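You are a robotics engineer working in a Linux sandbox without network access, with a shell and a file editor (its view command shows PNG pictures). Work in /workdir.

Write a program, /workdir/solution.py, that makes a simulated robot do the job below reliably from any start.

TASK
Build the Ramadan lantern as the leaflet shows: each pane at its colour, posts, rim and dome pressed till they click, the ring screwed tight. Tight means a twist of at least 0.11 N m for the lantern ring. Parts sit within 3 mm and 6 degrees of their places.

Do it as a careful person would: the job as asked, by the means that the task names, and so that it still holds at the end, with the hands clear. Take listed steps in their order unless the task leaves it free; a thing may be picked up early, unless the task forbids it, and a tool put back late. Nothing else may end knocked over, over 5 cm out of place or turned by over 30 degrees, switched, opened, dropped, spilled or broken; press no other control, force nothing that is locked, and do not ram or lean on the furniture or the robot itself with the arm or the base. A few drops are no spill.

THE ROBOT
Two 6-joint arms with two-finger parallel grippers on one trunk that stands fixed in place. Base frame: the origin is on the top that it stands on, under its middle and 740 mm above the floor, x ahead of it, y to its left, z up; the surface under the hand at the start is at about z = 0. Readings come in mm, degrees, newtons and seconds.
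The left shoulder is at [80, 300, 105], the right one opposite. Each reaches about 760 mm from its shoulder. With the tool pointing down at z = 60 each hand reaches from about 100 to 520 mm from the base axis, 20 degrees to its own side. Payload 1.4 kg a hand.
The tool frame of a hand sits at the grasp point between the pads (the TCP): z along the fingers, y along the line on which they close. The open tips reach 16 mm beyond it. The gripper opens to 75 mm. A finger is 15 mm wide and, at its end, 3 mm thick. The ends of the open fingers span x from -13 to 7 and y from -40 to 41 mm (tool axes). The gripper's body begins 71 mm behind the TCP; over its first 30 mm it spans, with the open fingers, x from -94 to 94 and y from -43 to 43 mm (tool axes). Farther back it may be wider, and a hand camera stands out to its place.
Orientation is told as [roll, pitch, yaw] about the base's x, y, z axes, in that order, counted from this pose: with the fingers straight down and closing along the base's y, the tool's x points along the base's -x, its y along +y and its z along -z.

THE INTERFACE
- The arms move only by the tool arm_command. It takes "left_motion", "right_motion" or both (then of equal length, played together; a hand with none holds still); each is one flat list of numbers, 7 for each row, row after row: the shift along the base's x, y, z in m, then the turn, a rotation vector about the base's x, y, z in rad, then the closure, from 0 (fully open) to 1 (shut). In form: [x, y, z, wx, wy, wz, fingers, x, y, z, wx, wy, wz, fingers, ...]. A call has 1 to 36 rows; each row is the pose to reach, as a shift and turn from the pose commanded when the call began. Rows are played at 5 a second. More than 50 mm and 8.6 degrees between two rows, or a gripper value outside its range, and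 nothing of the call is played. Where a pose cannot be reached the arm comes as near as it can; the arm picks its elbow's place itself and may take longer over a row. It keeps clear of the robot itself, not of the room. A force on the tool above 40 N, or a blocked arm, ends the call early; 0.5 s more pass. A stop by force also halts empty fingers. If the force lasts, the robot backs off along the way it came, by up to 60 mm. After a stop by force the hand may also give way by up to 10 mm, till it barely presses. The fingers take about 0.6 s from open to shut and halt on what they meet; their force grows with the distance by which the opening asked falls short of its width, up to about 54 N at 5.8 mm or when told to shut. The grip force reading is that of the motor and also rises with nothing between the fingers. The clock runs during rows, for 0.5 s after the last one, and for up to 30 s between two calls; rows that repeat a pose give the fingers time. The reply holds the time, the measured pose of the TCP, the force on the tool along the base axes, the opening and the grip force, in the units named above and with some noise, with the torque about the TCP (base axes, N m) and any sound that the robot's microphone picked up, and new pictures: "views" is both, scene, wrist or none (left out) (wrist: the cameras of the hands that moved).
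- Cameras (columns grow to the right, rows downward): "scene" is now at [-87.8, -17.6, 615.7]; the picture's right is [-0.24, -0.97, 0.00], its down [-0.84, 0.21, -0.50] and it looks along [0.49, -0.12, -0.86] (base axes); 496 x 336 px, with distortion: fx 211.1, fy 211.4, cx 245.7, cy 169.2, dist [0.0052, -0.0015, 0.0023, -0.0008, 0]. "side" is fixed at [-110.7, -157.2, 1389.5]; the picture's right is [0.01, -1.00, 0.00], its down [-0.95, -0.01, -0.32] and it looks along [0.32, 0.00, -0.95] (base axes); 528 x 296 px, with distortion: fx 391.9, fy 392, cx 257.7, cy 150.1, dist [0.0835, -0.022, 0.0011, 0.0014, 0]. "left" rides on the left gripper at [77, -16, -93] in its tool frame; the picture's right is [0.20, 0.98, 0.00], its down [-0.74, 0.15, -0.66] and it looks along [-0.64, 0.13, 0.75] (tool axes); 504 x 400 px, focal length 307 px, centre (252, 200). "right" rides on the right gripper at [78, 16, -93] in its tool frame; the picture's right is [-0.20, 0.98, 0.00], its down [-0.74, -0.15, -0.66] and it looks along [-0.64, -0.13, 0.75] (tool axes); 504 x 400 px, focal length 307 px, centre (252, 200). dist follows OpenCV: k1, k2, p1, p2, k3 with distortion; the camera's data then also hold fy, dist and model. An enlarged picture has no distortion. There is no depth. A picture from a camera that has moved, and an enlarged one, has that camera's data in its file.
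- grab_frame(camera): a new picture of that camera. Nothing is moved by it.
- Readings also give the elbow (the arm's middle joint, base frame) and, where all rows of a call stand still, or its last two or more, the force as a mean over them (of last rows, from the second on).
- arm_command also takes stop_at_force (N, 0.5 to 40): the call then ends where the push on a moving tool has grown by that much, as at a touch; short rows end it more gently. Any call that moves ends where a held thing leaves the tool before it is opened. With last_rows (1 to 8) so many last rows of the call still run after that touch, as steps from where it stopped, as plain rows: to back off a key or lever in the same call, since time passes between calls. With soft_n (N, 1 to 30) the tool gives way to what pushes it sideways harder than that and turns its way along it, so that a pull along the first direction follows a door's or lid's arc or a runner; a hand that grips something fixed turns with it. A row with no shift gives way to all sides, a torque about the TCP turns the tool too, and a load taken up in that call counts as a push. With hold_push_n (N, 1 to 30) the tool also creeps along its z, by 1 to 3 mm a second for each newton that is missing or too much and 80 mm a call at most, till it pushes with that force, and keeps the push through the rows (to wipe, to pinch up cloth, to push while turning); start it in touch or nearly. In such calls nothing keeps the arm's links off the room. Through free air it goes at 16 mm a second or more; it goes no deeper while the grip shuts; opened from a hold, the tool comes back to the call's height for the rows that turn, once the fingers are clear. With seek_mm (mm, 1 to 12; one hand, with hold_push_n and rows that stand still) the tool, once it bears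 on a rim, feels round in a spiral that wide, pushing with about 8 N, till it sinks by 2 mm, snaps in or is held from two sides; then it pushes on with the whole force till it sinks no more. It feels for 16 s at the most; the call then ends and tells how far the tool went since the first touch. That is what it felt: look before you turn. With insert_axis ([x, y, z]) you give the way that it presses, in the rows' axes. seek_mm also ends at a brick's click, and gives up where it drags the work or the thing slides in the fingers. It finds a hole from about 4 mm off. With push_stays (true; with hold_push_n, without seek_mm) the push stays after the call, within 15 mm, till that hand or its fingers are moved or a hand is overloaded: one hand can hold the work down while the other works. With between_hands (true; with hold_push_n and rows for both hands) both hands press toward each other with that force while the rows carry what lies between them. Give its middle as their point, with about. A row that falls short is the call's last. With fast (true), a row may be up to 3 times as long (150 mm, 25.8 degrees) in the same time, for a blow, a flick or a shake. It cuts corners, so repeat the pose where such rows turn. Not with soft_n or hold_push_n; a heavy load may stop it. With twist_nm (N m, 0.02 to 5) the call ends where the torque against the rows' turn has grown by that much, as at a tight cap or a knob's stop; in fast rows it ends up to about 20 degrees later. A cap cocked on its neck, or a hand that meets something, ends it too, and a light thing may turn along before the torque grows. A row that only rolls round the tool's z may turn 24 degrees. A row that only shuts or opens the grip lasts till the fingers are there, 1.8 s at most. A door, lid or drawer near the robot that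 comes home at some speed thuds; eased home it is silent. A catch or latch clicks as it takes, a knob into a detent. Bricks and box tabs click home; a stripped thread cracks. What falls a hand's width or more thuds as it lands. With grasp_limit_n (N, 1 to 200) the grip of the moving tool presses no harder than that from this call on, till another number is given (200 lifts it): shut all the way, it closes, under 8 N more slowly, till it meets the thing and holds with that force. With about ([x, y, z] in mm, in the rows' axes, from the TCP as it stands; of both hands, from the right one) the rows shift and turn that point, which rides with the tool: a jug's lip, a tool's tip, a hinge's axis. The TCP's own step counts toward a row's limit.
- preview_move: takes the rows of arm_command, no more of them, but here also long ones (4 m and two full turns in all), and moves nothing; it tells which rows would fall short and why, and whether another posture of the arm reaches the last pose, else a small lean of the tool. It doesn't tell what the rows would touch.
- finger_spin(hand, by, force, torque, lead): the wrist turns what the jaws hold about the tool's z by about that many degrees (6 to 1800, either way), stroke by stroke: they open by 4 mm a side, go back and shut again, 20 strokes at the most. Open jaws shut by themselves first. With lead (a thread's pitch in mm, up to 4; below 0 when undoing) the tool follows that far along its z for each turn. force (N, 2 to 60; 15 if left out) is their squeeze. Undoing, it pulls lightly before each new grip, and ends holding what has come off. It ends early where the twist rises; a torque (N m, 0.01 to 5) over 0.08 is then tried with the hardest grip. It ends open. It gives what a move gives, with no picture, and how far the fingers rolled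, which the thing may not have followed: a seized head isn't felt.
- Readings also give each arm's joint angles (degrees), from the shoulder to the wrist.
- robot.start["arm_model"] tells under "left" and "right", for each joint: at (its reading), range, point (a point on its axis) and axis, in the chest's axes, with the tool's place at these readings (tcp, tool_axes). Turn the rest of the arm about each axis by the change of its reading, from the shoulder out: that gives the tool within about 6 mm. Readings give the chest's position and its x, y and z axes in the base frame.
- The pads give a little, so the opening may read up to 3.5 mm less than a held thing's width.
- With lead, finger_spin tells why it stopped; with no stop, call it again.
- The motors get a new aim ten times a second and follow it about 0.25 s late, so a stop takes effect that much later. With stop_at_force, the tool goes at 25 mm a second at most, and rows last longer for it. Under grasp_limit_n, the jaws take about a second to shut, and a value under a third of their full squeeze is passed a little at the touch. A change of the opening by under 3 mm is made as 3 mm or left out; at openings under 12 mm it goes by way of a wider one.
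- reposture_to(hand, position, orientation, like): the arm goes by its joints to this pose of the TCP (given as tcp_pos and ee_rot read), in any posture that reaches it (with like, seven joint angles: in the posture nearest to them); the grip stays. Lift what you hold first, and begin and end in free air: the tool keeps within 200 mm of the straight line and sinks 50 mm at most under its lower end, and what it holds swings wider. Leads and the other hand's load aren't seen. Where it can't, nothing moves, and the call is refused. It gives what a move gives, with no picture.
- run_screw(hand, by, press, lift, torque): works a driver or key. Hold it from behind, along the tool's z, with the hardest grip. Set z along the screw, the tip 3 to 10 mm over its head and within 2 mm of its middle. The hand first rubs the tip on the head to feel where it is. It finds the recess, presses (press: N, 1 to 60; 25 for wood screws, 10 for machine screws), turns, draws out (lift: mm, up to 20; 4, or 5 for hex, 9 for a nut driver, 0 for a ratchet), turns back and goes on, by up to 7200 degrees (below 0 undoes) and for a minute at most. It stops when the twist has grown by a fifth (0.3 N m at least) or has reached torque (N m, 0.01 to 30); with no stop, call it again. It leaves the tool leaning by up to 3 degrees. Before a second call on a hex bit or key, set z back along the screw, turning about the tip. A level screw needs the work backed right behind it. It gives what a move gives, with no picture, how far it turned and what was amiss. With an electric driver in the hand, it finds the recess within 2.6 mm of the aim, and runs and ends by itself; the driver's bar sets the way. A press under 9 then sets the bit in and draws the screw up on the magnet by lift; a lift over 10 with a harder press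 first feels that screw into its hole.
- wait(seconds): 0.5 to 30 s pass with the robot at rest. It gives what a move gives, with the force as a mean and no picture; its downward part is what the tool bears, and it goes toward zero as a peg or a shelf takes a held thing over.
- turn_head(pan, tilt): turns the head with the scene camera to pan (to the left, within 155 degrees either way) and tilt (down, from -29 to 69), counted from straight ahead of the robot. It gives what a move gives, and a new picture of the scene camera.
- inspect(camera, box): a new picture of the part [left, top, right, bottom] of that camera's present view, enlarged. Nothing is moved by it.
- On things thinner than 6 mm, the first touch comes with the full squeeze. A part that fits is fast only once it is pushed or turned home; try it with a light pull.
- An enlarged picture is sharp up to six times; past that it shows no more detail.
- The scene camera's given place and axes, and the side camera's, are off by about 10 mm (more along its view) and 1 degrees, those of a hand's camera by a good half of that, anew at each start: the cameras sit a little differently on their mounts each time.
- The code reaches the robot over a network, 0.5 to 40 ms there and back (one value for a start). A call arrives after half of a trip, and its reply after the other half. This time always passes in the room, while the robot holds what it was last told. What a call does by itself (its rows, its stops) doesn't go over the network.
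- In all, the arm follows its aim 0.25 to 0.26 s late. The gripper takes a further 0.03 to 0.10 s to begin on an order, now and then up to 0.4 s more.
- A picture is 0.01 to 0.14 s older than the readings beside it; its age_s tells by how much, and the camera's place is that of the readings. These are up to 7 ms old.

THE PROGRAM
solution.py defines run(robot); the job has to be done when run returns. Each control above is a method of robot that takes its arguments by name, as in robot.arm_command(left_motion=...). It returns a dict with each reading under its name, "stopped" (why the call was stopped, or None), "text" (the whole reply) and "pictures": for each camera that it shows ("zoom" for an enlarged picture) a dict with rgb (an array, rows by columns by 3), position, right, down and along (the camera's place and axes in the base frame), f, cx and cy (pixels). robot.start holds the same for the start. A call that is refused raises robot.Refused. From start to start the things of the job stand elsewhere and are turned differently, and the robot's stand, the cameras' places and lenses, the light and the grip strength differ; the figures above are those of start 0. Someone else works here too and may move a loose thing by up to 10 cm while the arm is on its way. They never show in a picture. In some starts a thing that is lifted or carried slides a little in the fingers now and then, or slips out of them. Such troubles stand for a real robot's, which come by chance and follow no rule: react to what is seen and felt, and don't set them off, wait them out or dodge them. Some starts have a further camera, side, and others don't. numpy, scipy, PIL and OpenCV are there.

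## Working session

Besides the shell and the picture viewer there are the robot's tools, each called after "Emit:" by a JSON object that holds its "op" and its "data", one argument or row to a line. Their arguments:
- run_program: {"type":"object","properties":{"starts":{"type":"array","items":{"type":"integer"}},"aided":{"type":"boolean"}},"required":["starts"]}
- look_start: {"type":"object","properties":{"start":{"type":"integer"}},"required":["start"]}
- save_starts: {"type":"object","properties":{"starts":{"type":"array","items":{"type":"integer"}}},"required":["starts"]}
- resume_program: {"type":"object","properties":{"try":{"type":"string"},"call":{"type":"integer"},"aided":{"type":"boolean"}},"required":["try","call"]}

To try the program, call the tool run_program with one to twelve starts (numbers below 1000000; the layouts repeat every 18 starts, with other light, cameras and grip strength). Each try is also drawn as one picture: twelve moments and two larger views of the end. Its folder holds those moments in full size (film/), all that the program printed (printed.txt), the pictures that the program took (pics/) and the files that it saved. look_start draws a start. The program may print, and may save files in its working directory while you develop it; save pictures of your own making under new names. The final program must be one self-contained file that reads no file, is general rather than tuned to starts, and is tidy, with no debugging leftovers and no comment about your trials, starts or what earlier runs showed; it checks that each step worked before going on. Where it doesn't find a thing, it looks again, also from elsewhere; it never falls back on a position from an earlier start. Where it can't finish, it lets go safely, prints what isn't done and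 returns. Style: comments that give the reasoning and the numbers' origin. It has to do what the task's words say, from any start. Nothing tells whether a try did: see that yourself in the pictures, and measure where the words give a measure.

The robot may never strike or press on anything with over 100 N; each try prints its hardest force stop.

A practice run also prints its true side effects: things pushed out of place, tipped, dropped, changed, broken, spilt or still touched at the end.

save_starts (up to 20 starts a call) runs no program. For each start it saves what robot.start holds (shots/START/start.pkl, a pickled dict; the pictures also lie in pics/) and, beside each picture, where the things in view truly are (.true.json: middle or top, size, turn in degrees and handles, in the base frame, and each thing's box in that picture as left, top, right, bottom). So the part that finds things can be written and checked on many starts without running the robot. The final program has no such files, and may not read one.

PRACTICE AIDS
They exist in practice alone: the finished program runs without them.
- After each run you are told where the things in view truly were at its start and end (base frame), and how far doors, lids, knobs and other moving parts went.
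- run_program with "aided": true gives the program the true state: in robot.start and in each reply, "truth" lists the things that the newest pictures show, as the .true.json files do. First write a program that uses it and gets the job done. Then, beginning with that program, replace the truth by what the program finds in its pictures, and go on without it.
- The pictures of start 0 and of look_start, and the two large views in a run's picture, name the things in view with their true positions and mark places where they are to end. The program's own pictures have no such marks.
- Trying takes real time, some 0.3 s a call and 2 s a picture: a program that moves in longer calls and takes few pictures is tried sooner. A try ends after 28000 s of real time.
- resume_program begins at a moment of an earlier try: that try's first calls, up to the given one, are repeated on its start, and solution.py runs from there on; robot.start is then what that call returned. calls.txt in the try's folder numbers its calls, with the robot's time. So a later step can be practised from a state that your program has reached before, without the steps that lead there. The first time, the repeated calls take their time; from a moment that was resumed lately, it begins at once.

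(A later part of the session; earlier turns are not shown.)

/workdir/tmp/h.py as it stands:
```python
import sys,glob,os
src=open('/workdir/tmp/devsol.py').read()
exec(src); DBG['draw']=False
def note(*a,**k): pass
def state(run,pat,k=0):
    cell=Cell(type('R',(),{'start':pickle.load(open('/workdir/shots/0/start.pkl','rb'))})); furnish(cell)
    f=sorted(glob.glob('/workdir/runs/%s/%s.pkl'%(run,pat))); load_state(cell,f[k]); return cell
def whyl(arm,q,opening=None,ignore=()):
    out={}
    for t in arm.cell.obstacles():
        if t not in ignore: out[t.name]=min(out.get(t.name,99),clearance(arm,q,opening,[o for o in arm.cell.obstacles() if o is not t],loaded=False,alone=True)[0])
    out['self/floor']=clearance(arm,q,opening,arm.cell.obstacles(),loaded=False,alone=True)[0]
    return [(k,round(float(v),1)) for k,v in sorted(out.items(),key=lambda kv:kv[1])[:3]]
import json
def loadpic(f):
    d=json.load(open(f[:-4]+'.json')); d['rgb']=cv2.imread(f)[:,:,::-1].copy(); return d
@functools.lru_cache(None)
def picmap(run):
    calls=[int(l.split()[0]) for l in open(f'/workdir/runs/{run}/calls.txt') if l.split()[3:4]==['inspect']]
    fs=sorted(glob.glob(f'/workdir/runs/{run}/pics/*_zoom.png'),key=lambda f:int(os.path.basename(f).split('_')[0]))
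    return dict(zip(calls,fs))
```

```bash
cd /workdir; ls runs/063_start1099/pics | sed -n '1,3p'; ls runs/063_start1099/pics | wc -l; ls runs/063_start1099/pics | grep png | awk -F_ '$1+0>=250' | head -80 | tr '\n' ' '; cat tmp/p1.py; cat tmp/m.py
```

```text
000_left.json
000_left.png
000_right.json
968
250_zoom.png 252_zoom.png 254_zoom.png 256_zoom.png 263_zoom.png 264_zoom.png 265_zoom.png 267_zoom.png 268_zoom.png 269_zoom.png 277_zoom.png 278_zoom.png 279_zoom.png 280_zoom.png 281_zoom.png 282_zoom.png 283_zoom.png 284_zoom.png 286_zoom.png 288_zoom.png 297_zoom.png 298_zoom.png 299_zoom.png 301_zoom.png 302_zoom.png 303_zoom.png 312_zoom.png 313_zoom.png 314_zoom.png 315_zoom.png 316_zoom.png 317_zoom.png 318_zoom.png 319_zoom.png 321_zoom.png 323_zoom.png 330_zoom.png 331_zoom.png 332_zoom.png 334_zoom.png 335_zoom.png 336_zoom.png 339_zoom.png 340_zoom.png 341_zoom.png 344_zoom.png 345_zoom.png 346_zoom.png 354_zoom.png 355_zoom.png 356_zoom.png 357_zoom.png 358_zoom.png 359_zoom.png 360_zoom.png 361_zoom.png 364_zoom.png 366_zoom.png 372_zoom.png 373_zoom.png 374_zoom.png 376_zoom.png 377_zoom.png 378_zoom.png 387_zoom.png 388_zoom.png 389_zoom.png 390_zoom.png 391_zoom.png 392_zoom.png 393_zoom.png 394_zoom.png 396_zoom.png 398_zoom.png 403_zoom.png 404_zoom.png 405_zoom.png 407_zoom.png 408_zoom.png 409_zoom.png exec(open('/workdir/tmp/h.py').read())
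run=sys.argv[1]; a,b=int(sys.argv[2]),int(sys.argv[3])
st=pickle.load(open('/workdir/shots/0/start.pkl','rb')); cell=Cell(type('R',(),{'start':st}))
cell.walls=[Thing('wall',[Piece(None,block((0,400),(-1500,1500),(0,1500)))],rz(90)@shifted(430.),2.0)]
T={int(l.split()[0]):l.split()[1] for l in open(f'/workdir/runs/{run}/calls.txt') if l.split()[0].isdigit()}
for c,f in picmap(run).items():
    if a<=c<=b:
        d=json.load(open(f[:-4]+'.json')); P=camera_pose(d)
        if abs(P[2,3]-615)<80 and P[0,3]<0: continue
        best=None
        for h,arm in cell.arms.items():
            Tl=P@inv(arm.mount); q=ik(h,Tl)
            if (P[1,3]>60)==(h=='left'): print(c,T[c],os.path.basename(f),h,Tl[:3,3].round(),q.round(),'wall %.1f'%wall_gaps(arm,q[None])[0])
import sys, cv2, numpy as np
# usage: m.py out cols scale files...
out=sys.argv[1]; cols=int(sys.argv[2]); sc=float(sys.argv[3]); fs=sys.argv[4:]
ims=[cv2.imread(f) for f in fs]
ims=[cv2.resize(i,None,fx=sc,fy=sc,interpolation=cv2.INTER_CUBIC if sc>1 else cv2.INTER_AREA) for i in ims]
H=max(i.shape[0] for i in ims); W=max(i.shape[1] for i in ims)
rows=(len(ims)+cols-1)//cols
M=np.zeros((rows*H,cols*W,3),np.uint8)
for k,(i,f) in enumerate(zip(ims,fs)):
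    cv2.putText(i,f.split('/')[-1][:-4],(3,14),0,0.45,(0,255,255),1)
    M[k//cols*H:k//cols*H+i.shape[0],k%cols*W:k%cols*W+i.shape[1]]=i
cv2.imwrite(out,M)
```

```bash
cd /workdir; python3 tmp/p1.py 063_start1099 606 680
```

```text
607 851.7 655_zoom.png left [449.  47. 119.] [-33.  37.  57.  67.  -0.   2.] wall 10.0
616 873.3 665_zoom.png left [174.  88. 151.] [-61. -16. 112.  64.  -2.  -2.] wall 10.0
619 875.7 668_zoom.png left [186.  76. 150.] [-60. -13. 110.  62.  -2.  -2.] wall 10.0
626 884.9 675_zoom.png left [180.  81. 145.] [-60. -16. 114.  59.  -2.  -1.] wall 10.0
632 895.5 681_zoom.png left [181.  75. 146.] [-61. -15. 114.  58.  -2.  -2.] wall 10.0
637 904.9 687_zoom.png left [185.  72. 146.] [-60. -16. 114.  57.  -2.  -2.] wall 10.0
640 907.8 690_zoom.png left [184.  72. 145.] [-60. -17. 116.  55.  -2.  -1.] wall 10.0
646 918.1 696_zoom.png left [186.  74. 151.] [-59. -16. 113.  58.  -4.  -2.] wall 10.0
648 918.4 698_zoom.png right [ 59. -47. 156.] [101. -33. 129.  47. -29. -56.] wall 10.0
651 923.1 701_zoom.png left [182.  77. 152.] [-60. -22. 119.  53.  -3.  -2.] wall 1.9
653 923.5 703_zoom.png right [ 59. -47. 156.] [101. -33. 129.  47. -29. -56.] wall 10.0
658 930.4 708_zoom.png left [183.  79. 146.] [-59. -23. 121.  51.  -3.  -2.] wall -3.1
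660 930.7 710_zoom.png right [ 59. -47. 155.] [101. -33. 129.  47. -29. -56.] wall 10.0
680 959.8 731_zoom.png left [285. 225. 225.] [ -9. -11.  92.  81. -14.   2.] wall 10.0
```

```bash
cd /workdir/runs/063_start1099/pics; python3 /workdir/tmp/m.py /workdir/tmp/m1099.png 4 0.75 665_zoom.png 666_zoom.png 668_zoom.png 675_zoom.png 681_zoom.png 687_zoom.png 690_zoom.png 696_zoom.png 698_zoom.png 701_zoom.png 703_zoom.png 708_zoom.png 709_zoom.png 710_zoom.png 719_zoom.png 720_zoom.png
```

```text
[ WARN:0@0.091] global loadsave.cpp:275 findDecoder imread_('719_zoom.png'): can't open/read file: check file path/integrity
Traceback (most recent call last):
  File "/workdir/tmp/m.py", line 5, in <module>
    ims=[cv2.resize(i,None,fx=sc,fy=sc,interpolation=cv2.INTER_CUBIC if sc>1 else cv2.INTER_AREA) for i in ims]
         ~~~~~~~~~~^^^^^^^^^^^^^^^^^^^^^^^^^^^^^^^^^^^^^^^^^^^^^^^^^^^^^^^^^^^^^^^^^^^^^^^^^^^^^^
cv2.error: OpenCV(4.12.0) /io/opencv/modules/imgproc/src/resize.cpp:4208: error: (-215:Assertion failed) !ssize.empty() in function 'resize'
```

View /workdir/tmp/m1099.png

```text
The path /workdir/tmp/m1099.png does not exist. Please provide a valid path.
```

```bash
cd /workdir/runs/063_start1099/pics; ls | grep png | awk -F_ '$1+0>=660 && $1+0<=735' | tr '\n' ' '; python3 /workdir/tmp/m.py /workdir/tmp/m1099.png 4 0.75 665_zoom.png 666_zoom.png 668_zoom.png 675_zoom.png 681_zoom.png 687_zoom.png 690_zoom.png 696_zoom.png 698_zoom.png 701_zoom.png 703_zoom.png 708_zoom.png 709_zoom.png 710_zoom.png 720_zoom.png 731_zoom.png
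```

```text
665_zoom.png 666_zoom.png 668_zoom.png 669_zoom.png 675_zoom.png 676_zoom.png 681_zoom.png 682_zoom.png 687_zoom.png 688_zoom.png 690_zoom.png 691_zoom.png 696_zoom.png 697_zoom.png 698_zoom.png 701_zoom.png 702_zoom.png 703_zoom.png 708_zoom.png 709_zoom.png 710_zoom.png 720_zoom.png 721_zoom.png 722_zoom.png 723_zoom.png 724_zoom.png 725_zoom.png 726_zoom.png 727_zoom.png 728_zoom.png 729_zoom.png 731_zoom.png 733_zoom.png 734_zoom.png 735_zoom.png 
```

View /workdir/tmp/m1099.png

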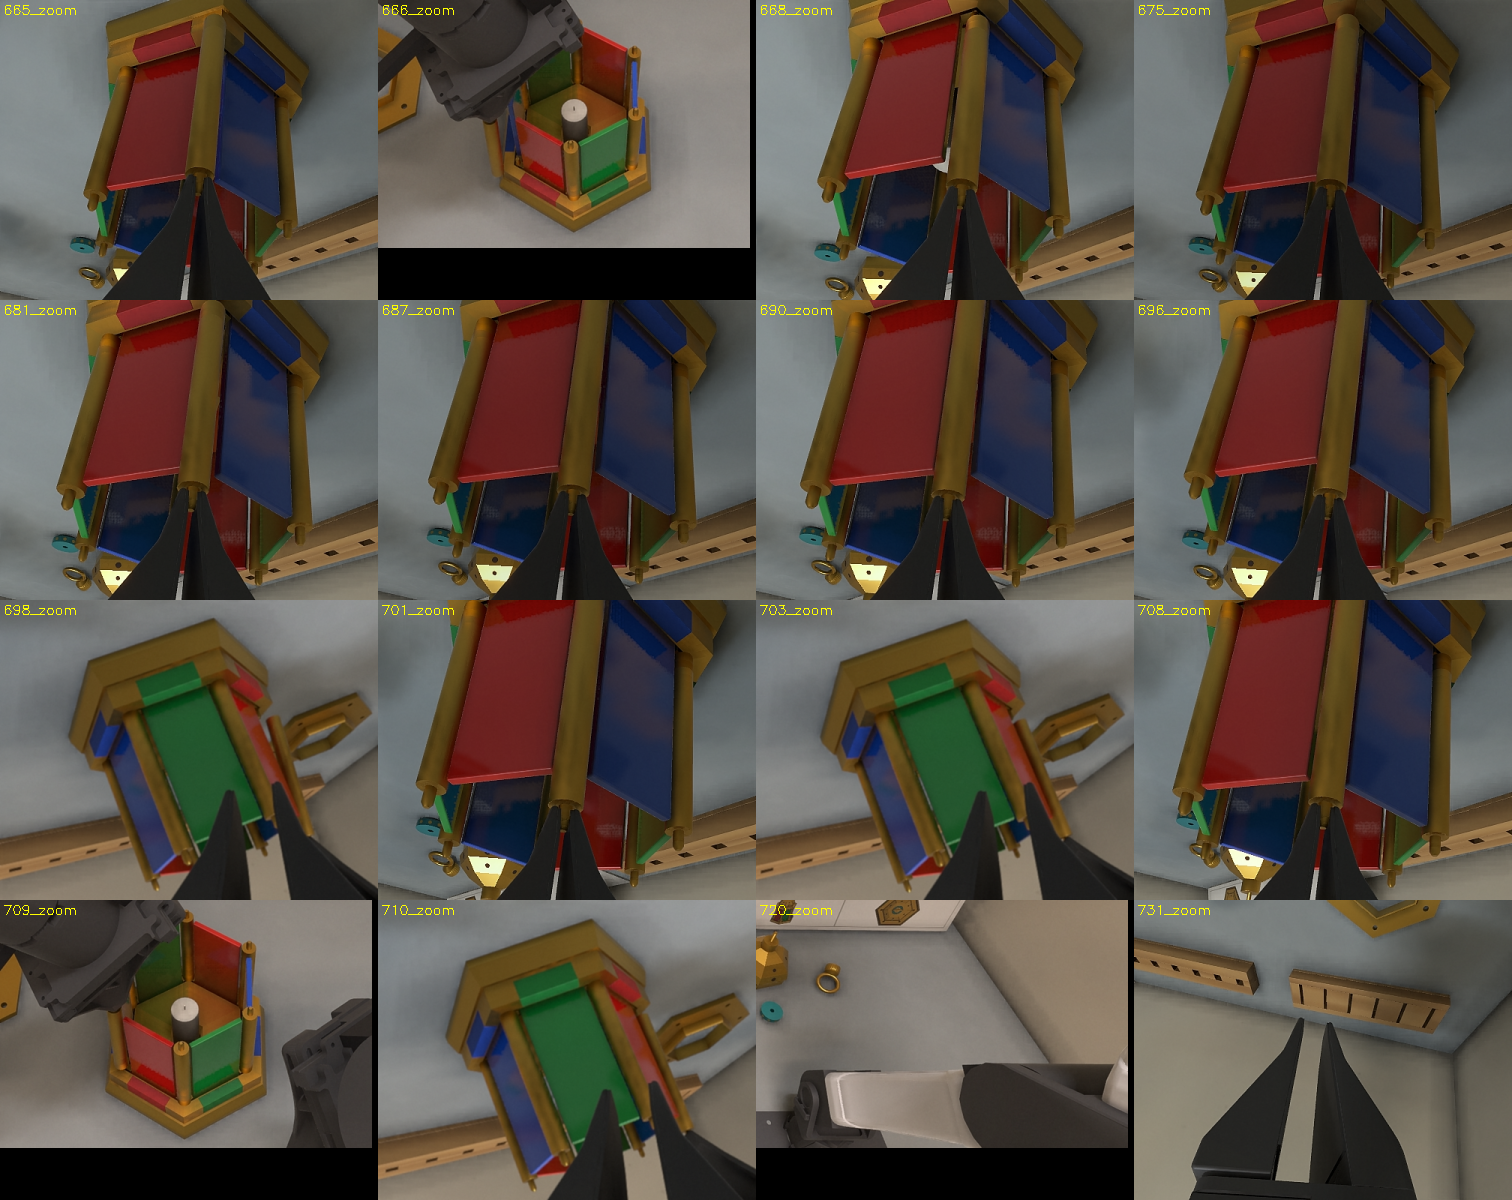

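```bash
cd /workdir; for d in runs/05[4-9]_* runs/06*; do n=$(grep -c . $d/printed.txt); g=$(grep -h "Giving up" $d/printed.txt | cut -c1-90); echo "$(basename $d) $g"; done | awk 'NF>1'; echo; ls runs | cut -d_ -f1 | sort | uniq -c | tail -14; echo; grep -h "left the tool" runs/05[4-9]_*/printed.txt runs/06*/printed.txt | grep -v TROUBLE | sed 's/; the commanded.*//' | sort | uniq -c | sort -rn | head -70 | cut -c1-150
```

```text
063_start1099 Giving up: no success with the post in 8 tries. Not done: post, rim, dome, crown, ring, th

      1 050
     12 051
      1 052
     12 053
      1 054
      1 055
      1 056
     12 057
      1 058
     12 059
     12 060
     12 061
      1 062
     12 063

      4 ring: the right arm fell short: stopped in row 9 (right hand): the held thing left the tool
      2 ring: the right arm fell short: stopped in row 5 (right hand): the held thing left the tool
      2 ring: the right arm fell short: stopped in row 3 (right hand): the held thing left the tool
      2 post: the right arm fell short: stopped in row 7 (right hand): the held thing left the tool
      1 ring: the right arm fell short: stopped in row 7 (right hand): the held thing left the tool
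      1 ring: the right arm fell short: stopped in row 6 (right hand): the held thing left the tool
      1 ring: the right arm fell short: stopped in row 4 (right hand): the held thing left the tool
      1 ring: the right arm fell short: stopped in row 10 (right hand): the held thing left the tool
      1 ring: the left arm fell short: stopped in row 4 (left hand): the held thing left the tool
      1 rim: the right arm fell short: stopped in row 6 (right hand): the held thing left the tool
      1 rim: the right arm fell short: stopped in row 5 (right hand): the held thing left the tool
      1 rim: the left arm fell short: stopped in row 9 (left hand): the held thing left the tool
      1 post: the right arm fell short: stopped in row 6 (right hand): the held thing left the tool
      1 post: the left arm fell short: stopped in row 6 (left hand): the held thing left the tool
      1 post: the left arm fell short: stopped in row 20 (left hand): the held thing left the tool
      1 dome: the right arm fell short: stopped in row 9 (right hand): the held thing left the tool
      1 dome: the right arm fell short: stopped in row 7 (right hand): the held thing left the tool
      1 dome: the right arm fell short: stopped in row 4 (right hand): the held thing left the tool
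      1 dome: the left arm fell short: stopped in row 9 (left hand): the held thing left the tool
      1 dome: the left arm fell short: stopped in row 6 (left hand): the held thing left the tool
      1 candle: the left arm fell short: stopped in row 4 (left hand): the held thing left the tool
      1 candle: the left arm fell short: stopped in row 3 (left hand): the held thing left the tool
```

```bash
cd /workdir; sed -n 1,95p dev/room.py; cat dev/find.py | sed -n 120,270p
```

```text
# ---------------------------------------------------------------- things, and keeping clear of them

class Trouble(Exception):
    """A step has not worked."""


class Stopped(Trouble):
    """A move has ended early."""


class Thing:
    """Something in the room: its model, its pose T (None while unknown) and how unsure that is (mm)."""

    def __init__(self, name, model, T=None, slack=0.0, turns=1, rests=(np.eye(4),)):
        self.name, self.model, self.T, self.slack = name, model, T, slack
        self.alike = rz(np.arange(turns) * 360.0 / turns)       # the turns that leave its shape the same
        self.round = turns > 6
        self.home = self.anchor = None      # its pose before the robot moved it, and the last one that was sure
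        self.clicked, self.maybe_upset, self.taken_from = False, False, (None, None)
        self.holder = self.seat = None      # the rack or the base that it stands in, and its pose there
        self.points = np.vstack([q.points for q in self.lumps])
        self.middle = (self.points.min(0) + self.points.max(0)) / 2
        self.rests = [self.resting(T) for T in rests]       # the ways that it lies on the table, the usual one first

    @property
    def lumps(self):
        return [q for q in self.model if q.normal is None]

    @property
    def radius(self):
        return np.linalg.norm(apply(self.rests[0], self.points)[:, :2], axis=1).max()

    def is_over(self, holder, seat):
        return holder is not None and seat is not None and norm((self.T - holder.T @ seat)[:2, 3]) < 25

    def resting(self, T):
        """Turned as in T, with its middle over the origin and its lowest point on the table."""
        points = apply(pose(T), self.points)
        return pose(T, -np.r_[(points.min(0) + points.max(0))[:2] / 2, points[:, 2].min()])

    def skin(self):
        """Points about 8 mm apart on its edges, which stand for it while it is carried."""
        ends = np.vstack([q.points[ConvexHull(q.points).simplices[:, :2]] for q in self.lumps])
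        s = np.linspace(0, 1, 15)[:, None, None]
        points = (s * ends[:, 0] + (1 - s) * ends[:, 1]).reshape(-1, 3)
        return points[np.unique(np.round(points / 8), axis=0, return_index=True)[1]]

    def narrow(self, gaps, centres, radii):
        """Lower the gaps of these balls (centres 3 x n) where this thing is nearer than all before it."""
        local = self.T[:3, :3].T @ (centres - self.T[:3, 3:])
        near = np.flatnonzero(box_gap(local, self.points) - radii - self.slack < gaps)
        if len(near):
            local = local[:, near]
            gaps[near] = np.minimum(gaps[near], np.min([q.gap(local) for q in self.lumps], 0) - radii[near] - self.slack)


def table_gaps(cell, spots, ignore=(), enough=110.0):
    """How far each of these spots of the table is from the nearest thing."""
    gaps = np.full(len(spots), enough)
    for thing in cell.obstacles():
        if thing not in ignore:
            thing.narrow(gaps, (spots + 4 * Z).T, np.zeros(len(spots)))
    return gaps


def arms_apart(arm, postures, enough=60.0, parked=False):
    """For each posture, the least gap (mm) to the other arm, as that stands or once it is parked.

    The robot itself keeps its arms up to 25 mm farther apart than these balls would, but lets the fingers meet."""
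    centres, radii = arm_balls(arm.hand, postures, arm.width, arm.load())
    gaps = np.full(centres.shape[:2], enough)
    extra = 25 if arm.other.station is PARKED else np.clip(2 * radii, 6, 25)
    radii = np.broadcast_to(radii * 1.15 + arm.slack + extra, gaps.shape)
    others, sizes = arm.other.balls(arm.other.station if parked else arm.other.joints)
    cloud = np.r_[others - sizes[:, None], others + sizes[:, None]]
    near = box_gap(centres.reshape(-1, 3).T, cloud).reshape(gaps.shape) - radii < enough
    if near.any():
        gaps[near] = np.minimum((cdist(others, centres[near]) - sizes[:, None]).min(0) - radii[near], enough)
    return gaps.min(1)


def clearance(arm, postures, opening=None, ignore=(), loaded=True, alone=False, enough=45.0):
    """For each posture, the least gap (mm) between this arm, with what it holds, and everything else.

    alone means that the other arm will have been parked by then."""
    centres, radii = arm_balls(arm.hand, postures, arm.width if opening is None else opening, arm.load() if loaded else None)
    count, hand = len(centres), slice(ARM_BALLS, None)
    gaps = np.full(centres.shape[:2], enough)
    # The robot itself refuses poses in which the hand folds too near its own shoulder. It lets the camera come nearer.
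    keep_off = radii[hand] + np.r_[-12, np.full(len(radii) - ARM_BALLS - 1, 15)]
    for k in range(TRUNK_BALLS):
        apart = np.sqrt(np.sum((centres[:, hand] - centres[:, k, None]) ** 2, 2))
        gaps[:, hand] = np.minimum(gaps[:, hand], apart - keep_off - radii[k])
    radii = radii * 1.15 + arm.slack        # the bigger a piece of the arm, the less exactly it is known
        note('turned round', thing.name)
        thing.T = thing.T @ flip
    return wrong


def see(arm, thing, **doubt):
    """Look at a thing with this hand's camera and, if it is about where it was, put its pose right."""
    found = glance(arm.cell, arm.hand, thing, **doubt)
    if found.good(0.45):
        arm.cell.put(thing, found.T)
        thing.slack = 0.0
        if turn_round(thing, found):
            raise Trouble('the %s lies the other way round' % thing.name)
    return found.good(0.45)


def turn_to(arm, target, distances, ignore=()):
    """Go to the nearest posture that gives this hand's camera a clear look at the target, from above and aslant."""
    choices = viewpoints(arm, target, distances, turns=45, tilts=(0, 35))
    if len(choices):
        choices = choices[np.argsort(np.linalg.norm(choices - arm.joints, axis=1))[:25]]
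        blockers = others(arm.cell, *ignore)
        covered = [hidden(eye, target + circle(12, 0, 6), blockers).sum() for eye in arm.camera(choices)[:, :3, 3]]
        arm.travel(choices[np.argmin(covered)])
    return len(choices) > 0


def look_over(arm, thing):
    """Go and see a thing as a whole before the hand comes near it."""
    near, own = 170 + thing.radius, [thing] + arm.cell.parts_in(thing)
    return not turn_to(arm, apply(thing.T, thing.middle), (near, near + 90), own) or see(arm, thing, search=20)


def head_views(cell):
    """The whole table in eight enlarged pictures."""
    cell.park()
    return [cell.look('scene', block(x, (y - 200, y + 200), (0, 100)), 0)
            for x in ((70, 330), (300, 560)) for y in (-510, -170, 170, 510)]


def hand_views(cell, near):
    """Pictures from the hands of what lies behind things for the head, beginning near this point."""
    for spot in sorted(block((190, 430), (-520, -290, -60, 170, 380), (20,)), key=lambda p: norm(p - near)):
        for arm in sorted(cell.arms.values(), key=lambda arm: abs(norm(spot - arm.shoulder) - 330)):
            if not arm.held and turn_to(arm, spot, (260, 380)):
                yield [cell.look(arm.hand)]
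                break


def pick_out(cell, thing, views, rests, count=20, grey=None):
    """Check the likeliest places in a closer picture each, and note the thing at the one that fits best."""
    best = (0, None, None)
    for score, guess in candidates(cell, thing, views, rests):
        if score < best[0]:
            break
        found = glance(cell, views[0].name, thing, guess, 8, 12, (1.5, 1.5, 10), np.arange(4, 5 + thing.radius / 25, 4), grey)
        note('candidate', thing.name, score, found.share, found.count)
        if found.good(0.5, count) and not found.one_sided and score * found.share ** 2 > best[0]:
            # The fit was free to leave the table, since the camera's place is unsure; the line of sight leads back to it.
            eye, seen, meant = found.view.o, apply(found.T, thing.middle), apply(guess, thing.middle)
            spot = eye + (seen - eye) * (meant - eye)[2] / (seen - eye)[2]
            if table_gaps(cell, spot[None] * (1, 1, 0), [thing] + cell.parts_in(thing))[0] > -4:      # else it is a wall's foot
                best = (score * found.share ** 2, shifted(*spot) @ rz(np.degrees(found.x[5])) @ shifted(*-meant) @ guess, found)
    if best[1] is not None:
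        cell.put(thing, best[1])
        thing.slack = 3.0
        turn_round(thing, best[2])
    return best[1] is not None


def locate(cell, thing, views=None):
    """Search the table for a thing: with the head, and then with the hands' cameras.

    Meanwhile the hands keep clear of where it stood, since it may only be hidden."""
    before, last = thing.T, TABLE.mean(0) if thing.T is None else thing.T[:3, 3]
    if last[2] > 15 and not thing.is_over(cell.base, thing.seat):       # it has fallen from there
        thing.T = None
    thing.holder, rests = None, thing.rests if thing.maybe_upset else thing.rests[:1]
    floor, cell.floor = cell.floor, 100.0       # it may stand anywhere, so the hands keep above it
    try:
        if not pick_out(cell, thing, views or head_views(cell), rests) \
                and not any(pick_out(cell, thing, views, rests) for views in hand_views(cell, last)):
            thing.maybe_upset = True
            raise Trouble('the %s is nowhere to be seen' % thing.name)
    finally:
        cell.floor = floor
    if before is not None and thing not in cell.parts and thing.T[:2, 0] @ before[:2, 0] < 0:
        cell.put(thing, thing.T @ rz(180))      # the base and the racks look much the same after half a turn


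def find_wall(views, facing_yaw, offsets):
    """How well the wall in about this direction shows, and its pose: it is where the table's grey meets the walls' colour."""
    yaws = facing_yaw + np.arange(-5, 5.1, 1.0)     # the robot does not stand quite square to the table
    scores = np.zeros((len(yaws), len(offsets)))
    for (k, yaw), view in itertools.product(enumerate(yaws), views):
        line = apply(rz(yaw), block(offsets, (0,), (0,))[:, None] + np.arange(-800, 800, 12)[:, None] * Y)
        table, wall, beyond = (sample(view.map(colour), view.project(line + apply(rz(yaw), d * X)))
                               for colour, d in (('table', -4), ('wall', 4), ('wall', 16)))
        scores[k] += np.sum(table * np.minimum(wall, beyond) * view.inside(view.project(line)) * (line[..., 0] > 0), 1)
    k, j = np.unravel_index(np.argmax(scores), scores.shape)
    note('wall', yaws[k], offsets[j], scores.max())
    # The shade at the wall's foot makes it seem about 4 mm farther off than it is.
    return scores.max(), rz(yaws[k]) @ shifted(offsets[j] - 4)


def find_room(cell, views, leaflet, slack):
    """Note the three walls, the leaflet's stand, which is taken to be solid behind the sheet, and the room's rear.

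    There a cabinet and a door frame stand at the table's edge, 200 mm behind the robot, in reach of the elbows."""
    cell.walls, whole = [], cell.look('scene')
    if not pick_out(cell, leaflet, [whole], leaflet.rests, 80, whole.grey):     # only the exact grey tells paper from wall
        raise Trouble('the leaflet is not seen')
    _, front = find_wall(views, 0, np.arange(400, 850, 2.0))
    # The farther side wall is at the very edge of the head's picture, if in it at all; the table's width tells where it is.
    _, side = max((find_wall(views, way, np.arange(330, 850, 2.0)) for way in (90, -90)), key=lambda wall: wall[0])
    far_side, rear = side @ rz(180) @ shifted(TABLE_WIDTH), rz(180) @ shifted(170)
    cell.walls = [Thing('stand', [Piece(None, np.vstack([leaflet.points, leaflet.points + 150 * X]))], leaflet.T),
                  *[Thing('wall', WALL, T) for T in (rear, front, side, far_side)]]
    for wall in cell.walls:
        wall.slack = slack


def colour_scores(view, points, blockers=()):
    """How well those of the points that are in sight match each of the panes' colours."""
    points = points[~hidden(view.o, points, view.blockers + list(blockers))]
    return [sample(view.map(colour), view.project(points)).sum() / (len(points) + 1) for colour in COLOURS]


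def read_marks(cell):
    """The colour of the mark at each of the base's six slots."""
    base, mark = glance(cell, 'scene', cell.base), block((55.5, 57, 58.5), np.arange(-12, 13, 4), (BASE_TOP,))
    scores = np.array([colour_scores(base.view, apply(base.T @ rz(60 * k + 30), mark)) for k in range(6)])
    note('marks', scores.max(1), scores.argmax(1), np.sort(scores, 1)[:, 1])
    if scores.max(1).min() < 0.3:
        raise Trouble("the base's colour marks cannot be read")
    return [COLOURS[k] for k in scores.argmax(1)]


def match_panes(cell, rack, marks):
    """For each pane in the rack, the slot whose mark it matches; done for all together, so that each slot gets one."""
    panes = cell.parts_in(rack)
    view = cell.look('scene', apply(rack.T, np.vstack([q.points for q in cell.whole(rack)])))
    face = block(np.arange(-17, 18, 4), (0,), np.arange(30, 99, 4))
    scores = np.array([colour_scores(view, apply(pane.T, face), others(cell, pane)) for pane in panes])
    _, slots = linear_sum_assignment(-scores[:, [COLOURS.index(colour) for colour in marks]])
    note('panes', scores.max(1), scores.argmax(1), np.sort(scores, 1)[:, 1], slots)
    if any(COLOURS[k] != marks[slot] for k, slot in zip(scores.argmax(1), slots)):
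        raise Trouble("the panes' colours do not match the base's marks")
    return slots
```

```bash
cd /workdir; for r in 051 053 057 059 060 061 063; do echo "== $r"; cat runs/${r}_*/printed.txt | grep -E "^(post|candle|[a-z]+ pane|rim|dome|crown|ring|base|pane rack|post rack):" | sed -E 's/stopped in row [0-9]+ //; s/; the commanded.*//; s/^(red|green|blue|yellow|amber) pane/pane/; s/the (red|green|blue|yellow|amber) pane/the pane/' | cut -c1-100 | sort | uniq -c | sort -rn; done
```

```text
== 051
      8 ring: the ring cannot be brought to its place as it is held
      8 crown: no hand can take the crown for the lantern
      2 post: the fingers missed the post
      2 dome: the dome is not seen in its place
      1 rim: the rim is not where it was
      1 rim: the right arm fell short: (right hand): the held thing left the tool
      1 post: the post finds no way into its place
      1 crown: the crown is not where it was
== 053
      4 post: the right arm cannot reach its goal
      3 post: the post finds no way into its place
      2 dome: the dome is not seen in its place
      1 ring: the right arm fell short: (right hand): the held thing left the tool
      1 post: the right arm fell short: (right hand): the held thing left the tool
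      1 post: the right arm cannot follow a straight line there
      1 post: the post is not where it was
      1 post: the left arm fell short: (left hand): the held thing left the tool
== 057
      8 base: the right arm finds no free way
      2 ring: the right arm fell short: (right hand): the held thing left the tool
      1 ring: the left arm cannot follow a straight line there
      1 ring: a click has come undone
      1 rim: the right arm fell short: (right hand): the held thing left the tool
      1 pane: the pane is not seen in its place
      1 dome: the right arm fell short: (right hand): the arm was blocked
      1 dome: the dome is not seen in its place
      1 base: the base is not where it was
== 059
      2 rim: the rim is not where it was
      1 ring: the ring is not seen in the hand
      1 ring: the right arm fell short: (right hand): the held thing left the tool
      1 rim: the right arm fell short: (right hand): the held thing left the tool
      1 rim: the right arm fell short: (right hand): the force on the tool passed its limit at 40 N (the rea
      1 dome: the right arm fell short: (right hand): the held thing left the tool
      1 dome: the left arm fell short: (left hand): the held thing left the tool
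== 060
      7 post: the right arm finds no free way
      3 ring: the right arm fell short: (right hand): the held thing left the tool
      2 post: the right arm fell short: (right hand): the held thing left the tool
      2 post: the right arm cannot follow a straight line there
      2 post rack: the right arm finds no free way
      2 base: the base is not at its site
      1 ring: the left arm cannot follow a straight line there
      1 rim: the rim is not where it was
      1 post: the post is not seen in the hand
      1 post: the left arm fell short: (left hand): the arm was blocked (forearm on something outside)
      1 post: the fingers missed the post
      1 dome: the dome is not seen in its place
      1 crown: the crown is not where it was
== 061
      3 ring: the right arm fell short: (right hand): the held thing left the tool
      2 dome: the dome is not seen in its place
      1 rim: the rim has not clicked
      1 rim: the left arm fell short: (left hand): the held thing left the tool
      1 post: the left arm fell short: (left hand): the held thing left the tool
      1 post: the fingers missed the post
      1 pane: the pane is not seen in its place
      1 dome: the left arm fell short: (left hand): the held thing left the tool
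      1 base: the base is not at its site
== 063
      6 post: the post is nowhere to be seen
      6 candle: the candle is not seen in the hand
      3 ring: the right arm fell short: (right hand): the held thing left the tool
      2 ring: the ring's thread does not catch
      2 rim: the rim is not where it was
      2 post: the post is not where it was
      2 post: the left arm cannot follow a straight line there
      2 post: the fingers missed the post
      2 dome: the right arm fell short: (right hand): the held thing left the tool
      2 candle: the left arm fell short: (left hand): the held thing left the tool
      1 ring: the ring is nowhere to be seen
      1 post: the right arm fell short: (right hand): the held thing left the tool
      1 post: the left arm fell short: (left hand): the held thing left the tool
      1 dome: the dome is not seen in its place
      1 base: the base is not at its site
```

```bash
cd /workdir; python3 - <<'E'
import glob,re,collections
rows=[]
for d in sorted(glob.glob('runs/05[1379]_*')+glob.glob('runs/06[01]_*')):
    L=open(d+'/printed.txt').read().split('\n')
    cur=None;k=0
    for l in L:
        if '=====' in l:
            if cur: rows.append(cur)
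            cur=None
            if 'set_part post' in l:
                cur=dict(d=d[5:],head=l,peck=0,rub=0,press=0,sw=[])
        elif cur:
            w=l.split()
            if not w: continue
            if 'peck' in w[:2]: cur['peck']+=1
            if 'rub' in w[:2]: cur['rub']+=1
            if 'press' in w[:2]: cur['press']+=1
            if 'grasp' in w[:2] and 'post' in w: cur['hand']=[x for x in w if x in('left','right')]; cur['q']=l[-50:]
    if cur: rows.append(cur)
print(len(rows)); print(collections.Counter((r['peck'],r['rub']) for r in rows))
for r in rows:
    if r['peck']>1 or r['rub']>1: print(r['d'],r['head'],r['peck'],r['rub'],r['press'],r.get('hand'))
E
grep -n -A60 "set_part post" runs/061_start1090/printed.txt | sed -n 1,70p | cut -c1-170
```

```text
0
Counter()
```

```bash
cd /workdir; ls runs/061_start1090; wc runs/061_start1090/*.txt; cat dev/dbg.py | head -60; cat l.sh
```

```text
calls.txt
film
film.png
joints.txt
log.txt
m0234_left_2_6.pkl
m0238_left_2_0.pkl
m0247_left_2_0.pkl
m0265_left_6_6.pkl
m0269_left_6_0.pkl
m0281_left_6_0.pkl
m0299_left_8_6.pkl
m0302_left_8_0.pkl
m0306_left_8_0.pkl
m0315_left_8_0.pkl
m0325_left_8_0.pkl
m0341_left_4_6.pkl
m0345_left_4_0.pkl
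m0355_left_4_0.pkl
m0372_left_3_6.pkl
m0376_left_3_0.pkl
m0386_left_3_0.pkl
m0402_left_7_6.pkl
m0406_left_7_0.pkl
m0411_left_7_0.pkl
m0421_left_7_0.pkl
m0425_left_7_0.pkl
m0435_left_7_0.pkl
m0453_left_5_6.pkl
m0456_left_5_0.pkl
m0460_left_5_0.pkl
m0464_left_5_0.pkl
m0475_left_5_0.pkl
m0510_right_9_6.pkl
m0513_right_9_0.pkl
m0523_right_9_0.pkl
m0542_right_10_6.pkl
m0546_right_10_0.pkl
m0557_right_10_0.pkl
m0568_right_10_0.pkl
m0588_left_11_6.pkl
m0591_left_11_0.pkl
m0595_left_11_0.pkl
m0604_left_11_0.pkl
m0621_left_12_6.pkl
m0624_left_12_0.pkl
m0630_left_12_0.pkl
m0639_left_12_0.pkl
m0657_left_13_6.pkl
m0660_left_13_0.pkl
m0664_left_13_0.pkl
m0676_left_13_0.pkl
m0694_left_14_6.pkl
m0697_left_14_0.pkl
m0701_left_14_0.pkl
m0705_left_14_0.pkl
m0717_left_14_0.pkl
m0760_left_15_6.pkl
m0763_left_15_0.pkl
m0767_left_15_0.pkl
m0781_right_15_0.pkl
m0787_right_15_0.pkl
m0800_right_15_0.pkl
m0817_right_16_6.pkl
m0821_right_16_0.pkl
m0826_right_16_0.pkl
m0831_right_16_0.pkl
m0838_right_16_0.pkl
m0845_right_16_0.pkl
m0852_right_16_0.pkl
m0868_right_17_6.pkl
m0872_right_17_0.pkl
m0877_right_17_0.pkl
m0886_right_17_0.pkl
m0920_right_18_6.pkl
m0925_right_18_0.pkl
m0930_right_18_0.pkl
m0935_right_18_0.pkl
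m0942_right_18_0.pkl
m0951_right_18_0.pkl
m0957_right_18_0.pkl
m0962_left_18_4.pkl
m0979_left_18_0.pkl
m0996_left_18_0.pkl
m1010_left_18_0.pkl
m1024_left_18_0.pkl
m1038_left_18_0.pkl
m1052_left_18_0.pkl
m1066_left_18_0.pkl
pics
printed.txt
prof.txt
s0002_base.pkl
s0084_base.pkl
s0105_base.pkl
s0169_base.pkl
s0194_candle.pkl
s0204_pane_rack.pkl
s0250_green_pane.pkl
s0284_red_pane.pkl
s0328_blue_pane.pkl
s0358_blue_pane.pkl
s0389_red_pane.pkl
s0438_green_pane.pkl
s0477_post.pkl
s0482_post_rack.pkl
s0525_post.pkl
s0571_post.pkl
s0606_post.pkl
s0641_post.pkl
s0678_post.pkl
s0719_rim.pkl
s0745_rim.pkl
s0803_dome.pkl
s0855_crown.pkl
s0889_ring.pkl
s1091_end.pkl
solution.py
v001.jpg
v002.jpg
v003.jpg
v004.jpg
v005.jpg
v006.jpg
v007.jpg
v008.jpg
v009.jpg
v010.jpg
v011.jpg
v012.jpg
v013.jpg
v014.jpg
v015.jpg
v016.jpg
v017.jpg
v018.jpg
v019.jpg
v020.jpg
v021.jpg
v022.jpg
v023.jpg
v024.jpg
v025.jpg
v026.jpg
v027.jpg
v028.jpg
v029.jpg
v030.jpg
v031.jpg
v032.jpg
v033.jpg
v034.jpg
v035.jpg
v036.jpg
v037.jpg
v038.jpg
v039.jpg
v040.jpg
v041.jpg
v042.jpg
v043.jpg
v044.jpg
v045.jpg
v046.jpg
v047.jpg
v048.jpg
v049.jpg
v050.jpg
v051.jpg
v052.jpg
v053.jpg
v054.jpg
v055.jpg
v056.jpg
v057.jpg
v058.jpg
v059.jpg
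v060.jpg
v061.jpg
v062.jpg
v063.jpg
v064.jpg
v065.jpg
v066.jpg
v067.jpg
v068.jpg
v069.jpg
v070.jpg
v071.jpg
v072.jpg
v073.jpg
v074.jpg
v075.jpg
v076.jpg
v077.jpg
v078.jpg
v079.jpg
v080.jpg
v081.jpg
v082.jpg
v083.jpg
v084.jpg
v085.jpg
v086.jpg
v087.jpg
v088.jpg
v089.jpg
v090.jpg
v091.jpg
v092.jpg
v093.jpg
v094.jpg
v095.jpg
v096.jpg
v097.jpg
v098.jpg
v099.jpg
v100.jpg
v101.jpg
v102.jpg
v103.jpg
v104.jpg
v105.jpg
v106.jpg
v107.jpg
v108.jpg
v109.jpg
v110.jpg
v111.jpg
v112.jpg
v113.jpg
v114.jpg
v115.jpg
v116.jpg
v117.jpg
v118.jpg
v119.jpg
v120.jpg
v121.jpg
v122.jpg
v123.jpg
v124.jpg
v125.jpg
v126.jpg
v127.jpg
v128.jpg
v129.jpg
v130.jpg
v131.jpg
v132.jpg
v133.jpg
v134.jpg
v135.jpg
v136.jpg
v137.jpg
v138.jpg
v139.jpg
v140.jpg
v141.jpg
v142.jpg
v143.jpg
v144.jpg
v145.jpg
v146.jpg
v147.jpg
v148.jpg
v149.jpg
v150.jpg
v151.jpg
v152.jpg
v153.jpg
v154.jpg
v155.jpg
v156.jpg
v157.jpg
v158.jpg
v159.jpg
v160.jpg
v161.jpg
v162.jpg
v163.jpg
v164.jpg
v165.jpg
v166.jpg
v167.jpg
v168.jpg
v169.jpg
v170.jpg
v171.jpg
v172.jpg
v173.jpg
v174.jpg
v175.jpg
v176.jpg
v177.jpg
v178.jpg
v179.jpg
v180.jpg
v181.jpg
v182.jpg
v183.jpg
v184.jpg
v185.jpg
v186.jpg
v187.jpg
v188.jpg
v189.jpg
v190.jpg
v191.jpg
v192.jpg
v193.jpg
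v194.jpg
v195.jpg
v196.jpg
v197.jpg
v198.jpg
v199.jpg
v200.jpg
v201.jpg
v202.jpg
v203.jpg
v204.jpg
v205.jpg
v206.jpg
v207.jpg
v208.jpg
v209.jpg
v210.jpg
v211.jpg
v212.jpg
v213.jpg
v214.jpg
v215.jpg
v216.jpg
v217.jpg
v218.jpg
v219.jpg
v220.jpg
v221.jpg
v222.jpg
v223.jpg
v224.jpg
v225.jpg
v226.jpg
v227.jpg
v228.jpg
v229.jpg
v230.jpg
v231.jpg
v232.jpg
v233.jpg
v234.jpg
v235.jpg
v236.jpg
v237.jpg
v238.jpg
v239.jpg
v240.jpg
v241.jpg
v242.jpg
v243.jpg
v244.jpg
v245.jpg
v246.jpg
v247.jpg
v248.jpg
v249.jpg
v250.jpg
v251.jpg
v252.jpg
v253.jpg
v254.jpg
v255.jpg
v256.jpg
v257.jpg
v258.jpg
v259.jpg
v260.jpg
v261.jpg
v262.jpg
v263.jpg
v264.jpg
v265.jpg
v266.jpg
v267.jpg
v268.jpg
v269.jpg
v270.jpg
v271.jpg
v272.jpg
v273.jpg
v274.jpg
v275.jpg
v276.jpg
v277.jpg
v278.jpg
v279.jpg
v280.jpg
v281.jpg
v282.jpg
v283.jpg
v284.jpg
v285.jpg
v286.jpg
v287.jpg
v288.jpg
v289.jpg
v290.jpg
v291.jpg
v292.jpg
v293.jpg
v294.jpg
v295.jpg
v296.jpg
v297.jpg
v298.jpg
v299.jpg
v300.jpg
v301.jpg
v302.jpg
v303.jpg
v304.jpg
v305.jpg
v306.jpg
v307.jpg
v308.jpg
v309.jpg
v310.jpg
v311.jpg
v312.jpg
v313.jpg
v314.jpg
v315.jpg
v316.jpg
v317.jpg
v318.jpg
v319.jpg
v320.jpg
v321.jpg
v322.jpg
v323.jpg
v324.jpg
v325.jpg
v326.jpg
v327.jpg
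v328.jpg
v329.jpg
v330.jpg
v331.jpg
v332.jpg
v333.jpg
v334.jpg
v335.jpg
v336.jpg
v337.jpg
v338.jpg
v339.jpg
v340.jpg
v341.jpg
v342.jpg
v343.jpg
v344.jpg
v345.jpg
v346.jpg
v347.jpg
v348.jpg
v349.jpg
v350.jpg
v351.jpg
v352.jpg
v353.jpg
v354.jpg
v355.jpg
v356.jpg
v357.jpg
v358.jpg
v359.jpg
v360.jpg
v361.jpg
v362.jpg
v363.jpg
v364.jpg
v365.jpg
v366.jpg
v367.jpg
v368.jpg
v369.jpg
v370.jpg
v371.jpg
v372.jpg
v373.jpg
v374.jpg
v375.jpg
v376.jpg
v377.jpg
v378.jpg
v379.jpg
v380.jpg
v381.jpg
v382.jpg
v383.jpg
v384.jpg
v385.jpg
v386.jpg
v387.jpg
v388.jpg
v389.jpg
v390.jpg
v391.jpg
v392.jpg
v393.jpg
v394.jpg
v395.jpg
v396.jpg
v397.jpg
v398.jpg
v399.jpg
v400.jpg
v401.jpg
v402.jpg
v403.jpg
v404.jpg
v405.jpg
v406.jpg
v407.jpg
v408.jpg
v409.jpg
v410.jpg
v411.jpg
v412.jpg
v413.jpg
v414.jpg
v415.jpg
v416.jpg
v417.jpg
v418.jpg
v419.jpg
v420.jpg
v421.jpg
v422.jpg
v423.jpg
v424.jpg
v425.jpg
v426.jpg
v427.jpg
v428.jpg
v429.jpg
v430.jpg
v431.jpg
v432.jpg
v433.jpg
v434.jpg
v435.jpg
v436.jpg
v437.jpg
  1092   4368  24609 runs/061_start1090/calls.txt
   608   9120  46081 runs/061_start1090/joints.txt
  1324  14278  75793 runs/061_start1090/log.txt
     4     45    221 runs/061_start1090/printed.txt
    53    303   3506 runs/061_start1090/prof.txt
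  3081  28114 150210 total
# ---- dev only
import pickle, time, traceback, os, warnings; warnings.simplefilter("ignore")
np.set_printoptions(precision=2, suppress=True, linewidth=200)
DBG = dict(n=0, t0=time.time(), truth={}, time=0, calls=0, draw=True, stop=None, go_on=True)
def show(T): return np.r_[T[:3, 3], Rot.from_matrix(T[:3, :3]).as_euler('xyz', degrees=True)]
def fmt(a):
    if isinstance(a, tuple): a = np.array(a, float)
    if isinstance(a, np.ndarray): return ' '.join(str((show(a) if a.shape == (4, 4) else a).round(1 if a.size and np.abs(a).max() > 2 else 2)).split()).replace('[ ', '[').replace(' ]', ']').replace('. ', ' ')
    return '%.2f' % a if isinstance(a, float) else str(a)
def where(e): return ' < '.join('%s:%d' % (f.name, f.lineno) for f in traceback.extract_tb(e.__traceback__)[:0:-1][:7])
def drawn(v, items, blockers=()):
    im = np.clip(v.rgb[:, :, ::-1] * 1.25, 0, 255).astype(np.uint8).copy()
    for model, T, *bl in items:
        P, n, c = outline(v, model, T, bl[0] if bl else blockers)
        if not len(P): continue
        uv = v.project(apply(T, P)); off, cl = find_edges(v, uv, n, c, 3); kk = v.f / max(60, np.median(v.depth(apply(T, P))))
        for p, o, k in zip(uv, off, cl):
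            cv2.circle(im, tuple(np.round(p * 8).astype(int)), 6, (0, 255, 0) if k > 0.17 and abs(o) < max(1.2, .4 * kk) else (255, 0, 255), -1, cv2.LINE_AA, 3)
    return im
def note(*a, view=None, items=(), blockers=()):
    tag = ''
    if view is not None and DBG['draw']:
        DBG['n'] += 1; tag = '#%d@%d' % (DBG['n'], view.call)
        cv2.imwrite('v%03d.jpg' % DBG['n'], drawn(view, items, blockers), [cv2.IMWRITE_JPEG_QUALITY, 85])
    with open('log.txt', 'a') as f: print('c%d' % DBG['calls'], *map(fmt, a), tag, file=f)
_call = Cell.call
def _logged(self, control, **k):
    DBG['calls'] += 1
    t = time.time(); r = _call(self, control, **k); DBG[control] = DBG.get(control, 0) + time.time() - t; DBG['last'] = r if 'left_contact_force' in r else DBG.get('last'); DBG['time'] = r.get('time', DBG['time'])
    if r.get('truth'):
        with open('truth.txt', 'a') as f: print(DBG['calls'], [(t['name'], t.get('centre'), t.get('yaw'), t.get('size')) for t in (r['truth']['things'] if isinstance(r['truth'], dict) else r['truth'])], file=f)
    if control == 'arm_command':
        with open('joints.txt', 'a') as f: print(DBG['calls'], *np.r_[self.left.joints, self.right.joints, self.left.width, self.right.width].round(1), file=f)
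    extra = [l for l in r['text'].split('\n') if l and not l.startswith(('time', 'left_', 'right_', 'chest', 'head', 'right j', 'left j', 'stops so', 'hardest press'))]
    if control == 'arm_command' and (extra or r['stopped']) or r.get('heard'): note('  TEXT', extra)
    return r
Cell.call = _logged
_look = Cell.look
def _looked(self, *a, **k):
    v = _look(self, *a, **k); v.call = DBG['calls']; return v
Cell.look = _looked
def save_state(cell, name, kind='s'):
    plain = lambda o, keys: {k: getattr(o, k) for k in keys if hasattr(o, k)}
    ix = lambda t: cell.things.index(t) if t else None
    st = dict(calls=DBG['calls'], cell=dict(plain(cell, ('floor', 'head_error', 'marks', 'site', 'clicks') + ('sightings',) * (kind == 's')), lens={k: {**{a: b for a, b in v.items() if a != 'rgb'}, 'rgb': np.zeros(v['rgb'].shape[:2] + (0,))} for k, v in cell.lens.items()}),
              arms={h: dict(plain(a, ('errors', 'slack', 'lag', 'side', 'sag', 'free_sag', 'closure', 'grip', 'push', 'aim', 'mount', 'q', 'width', 'held_width', 'balked', 'planned')), held=ix(a.held), across=bool(a.held) and a.manner is getattr(a.held, 'across', 0)) for h, a in cell.arms.items()},
              things=[dict(plain(t, ('name', 'T', 'slack', 'seat', 'place', 'home', 'anchor', 'clicked')), holder=ix(t.holder), colours=[q.colour for q in t.model]) for t in cell.things],
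              walls=[(w.name, w.points, w.T, w.slack) for w in cell.walls])
    pickle.dump(st, open(kind + '%04d_%s.pkl' % (DBG['calls'], name.replace(' ', '_')), 'wb'))
def load_state(cell, path):
    st = pickle.load(open(path, 'rb')); DBG['calls'] = st['calls']; cell.__dict__.update(st['cell'])
    cell.walls = [Thing(n, [Piece(None, P)], T, s) for n, P, T, s in st['walls']]
    for t, d in zip(cell.things, st['things']):
        colours = d.pop('colours'); t.__dict__.update(d); t.holder = None if d['holder'] is None else cell.things[d['holder']]
        if 'anchor' not in d: t.anchor = t.T
        cell.clicks = st['cell'].get('clicks', sum(bool(d.get('clicked')) for d in st['things'][:-4]))
        if t is cell.base: t.model = base_model(colours[2::2])
        elif t.name.endswith('pane'): t.model = pane_model(colours[0])
        elif t.name == 'crown': t.model = crown_model(t.holder is None and not any(a['held'] == cell.things.index(t) for a in st['arms'].values()))
    for h, a in cell.arms.items():
#!/bin/sh
d=$(ls -d /workdir/runs/* | tail -1); echo $d; grep -v '^c[0-9]*    #' $d/log.txt | tail -n ${1:-200}
```

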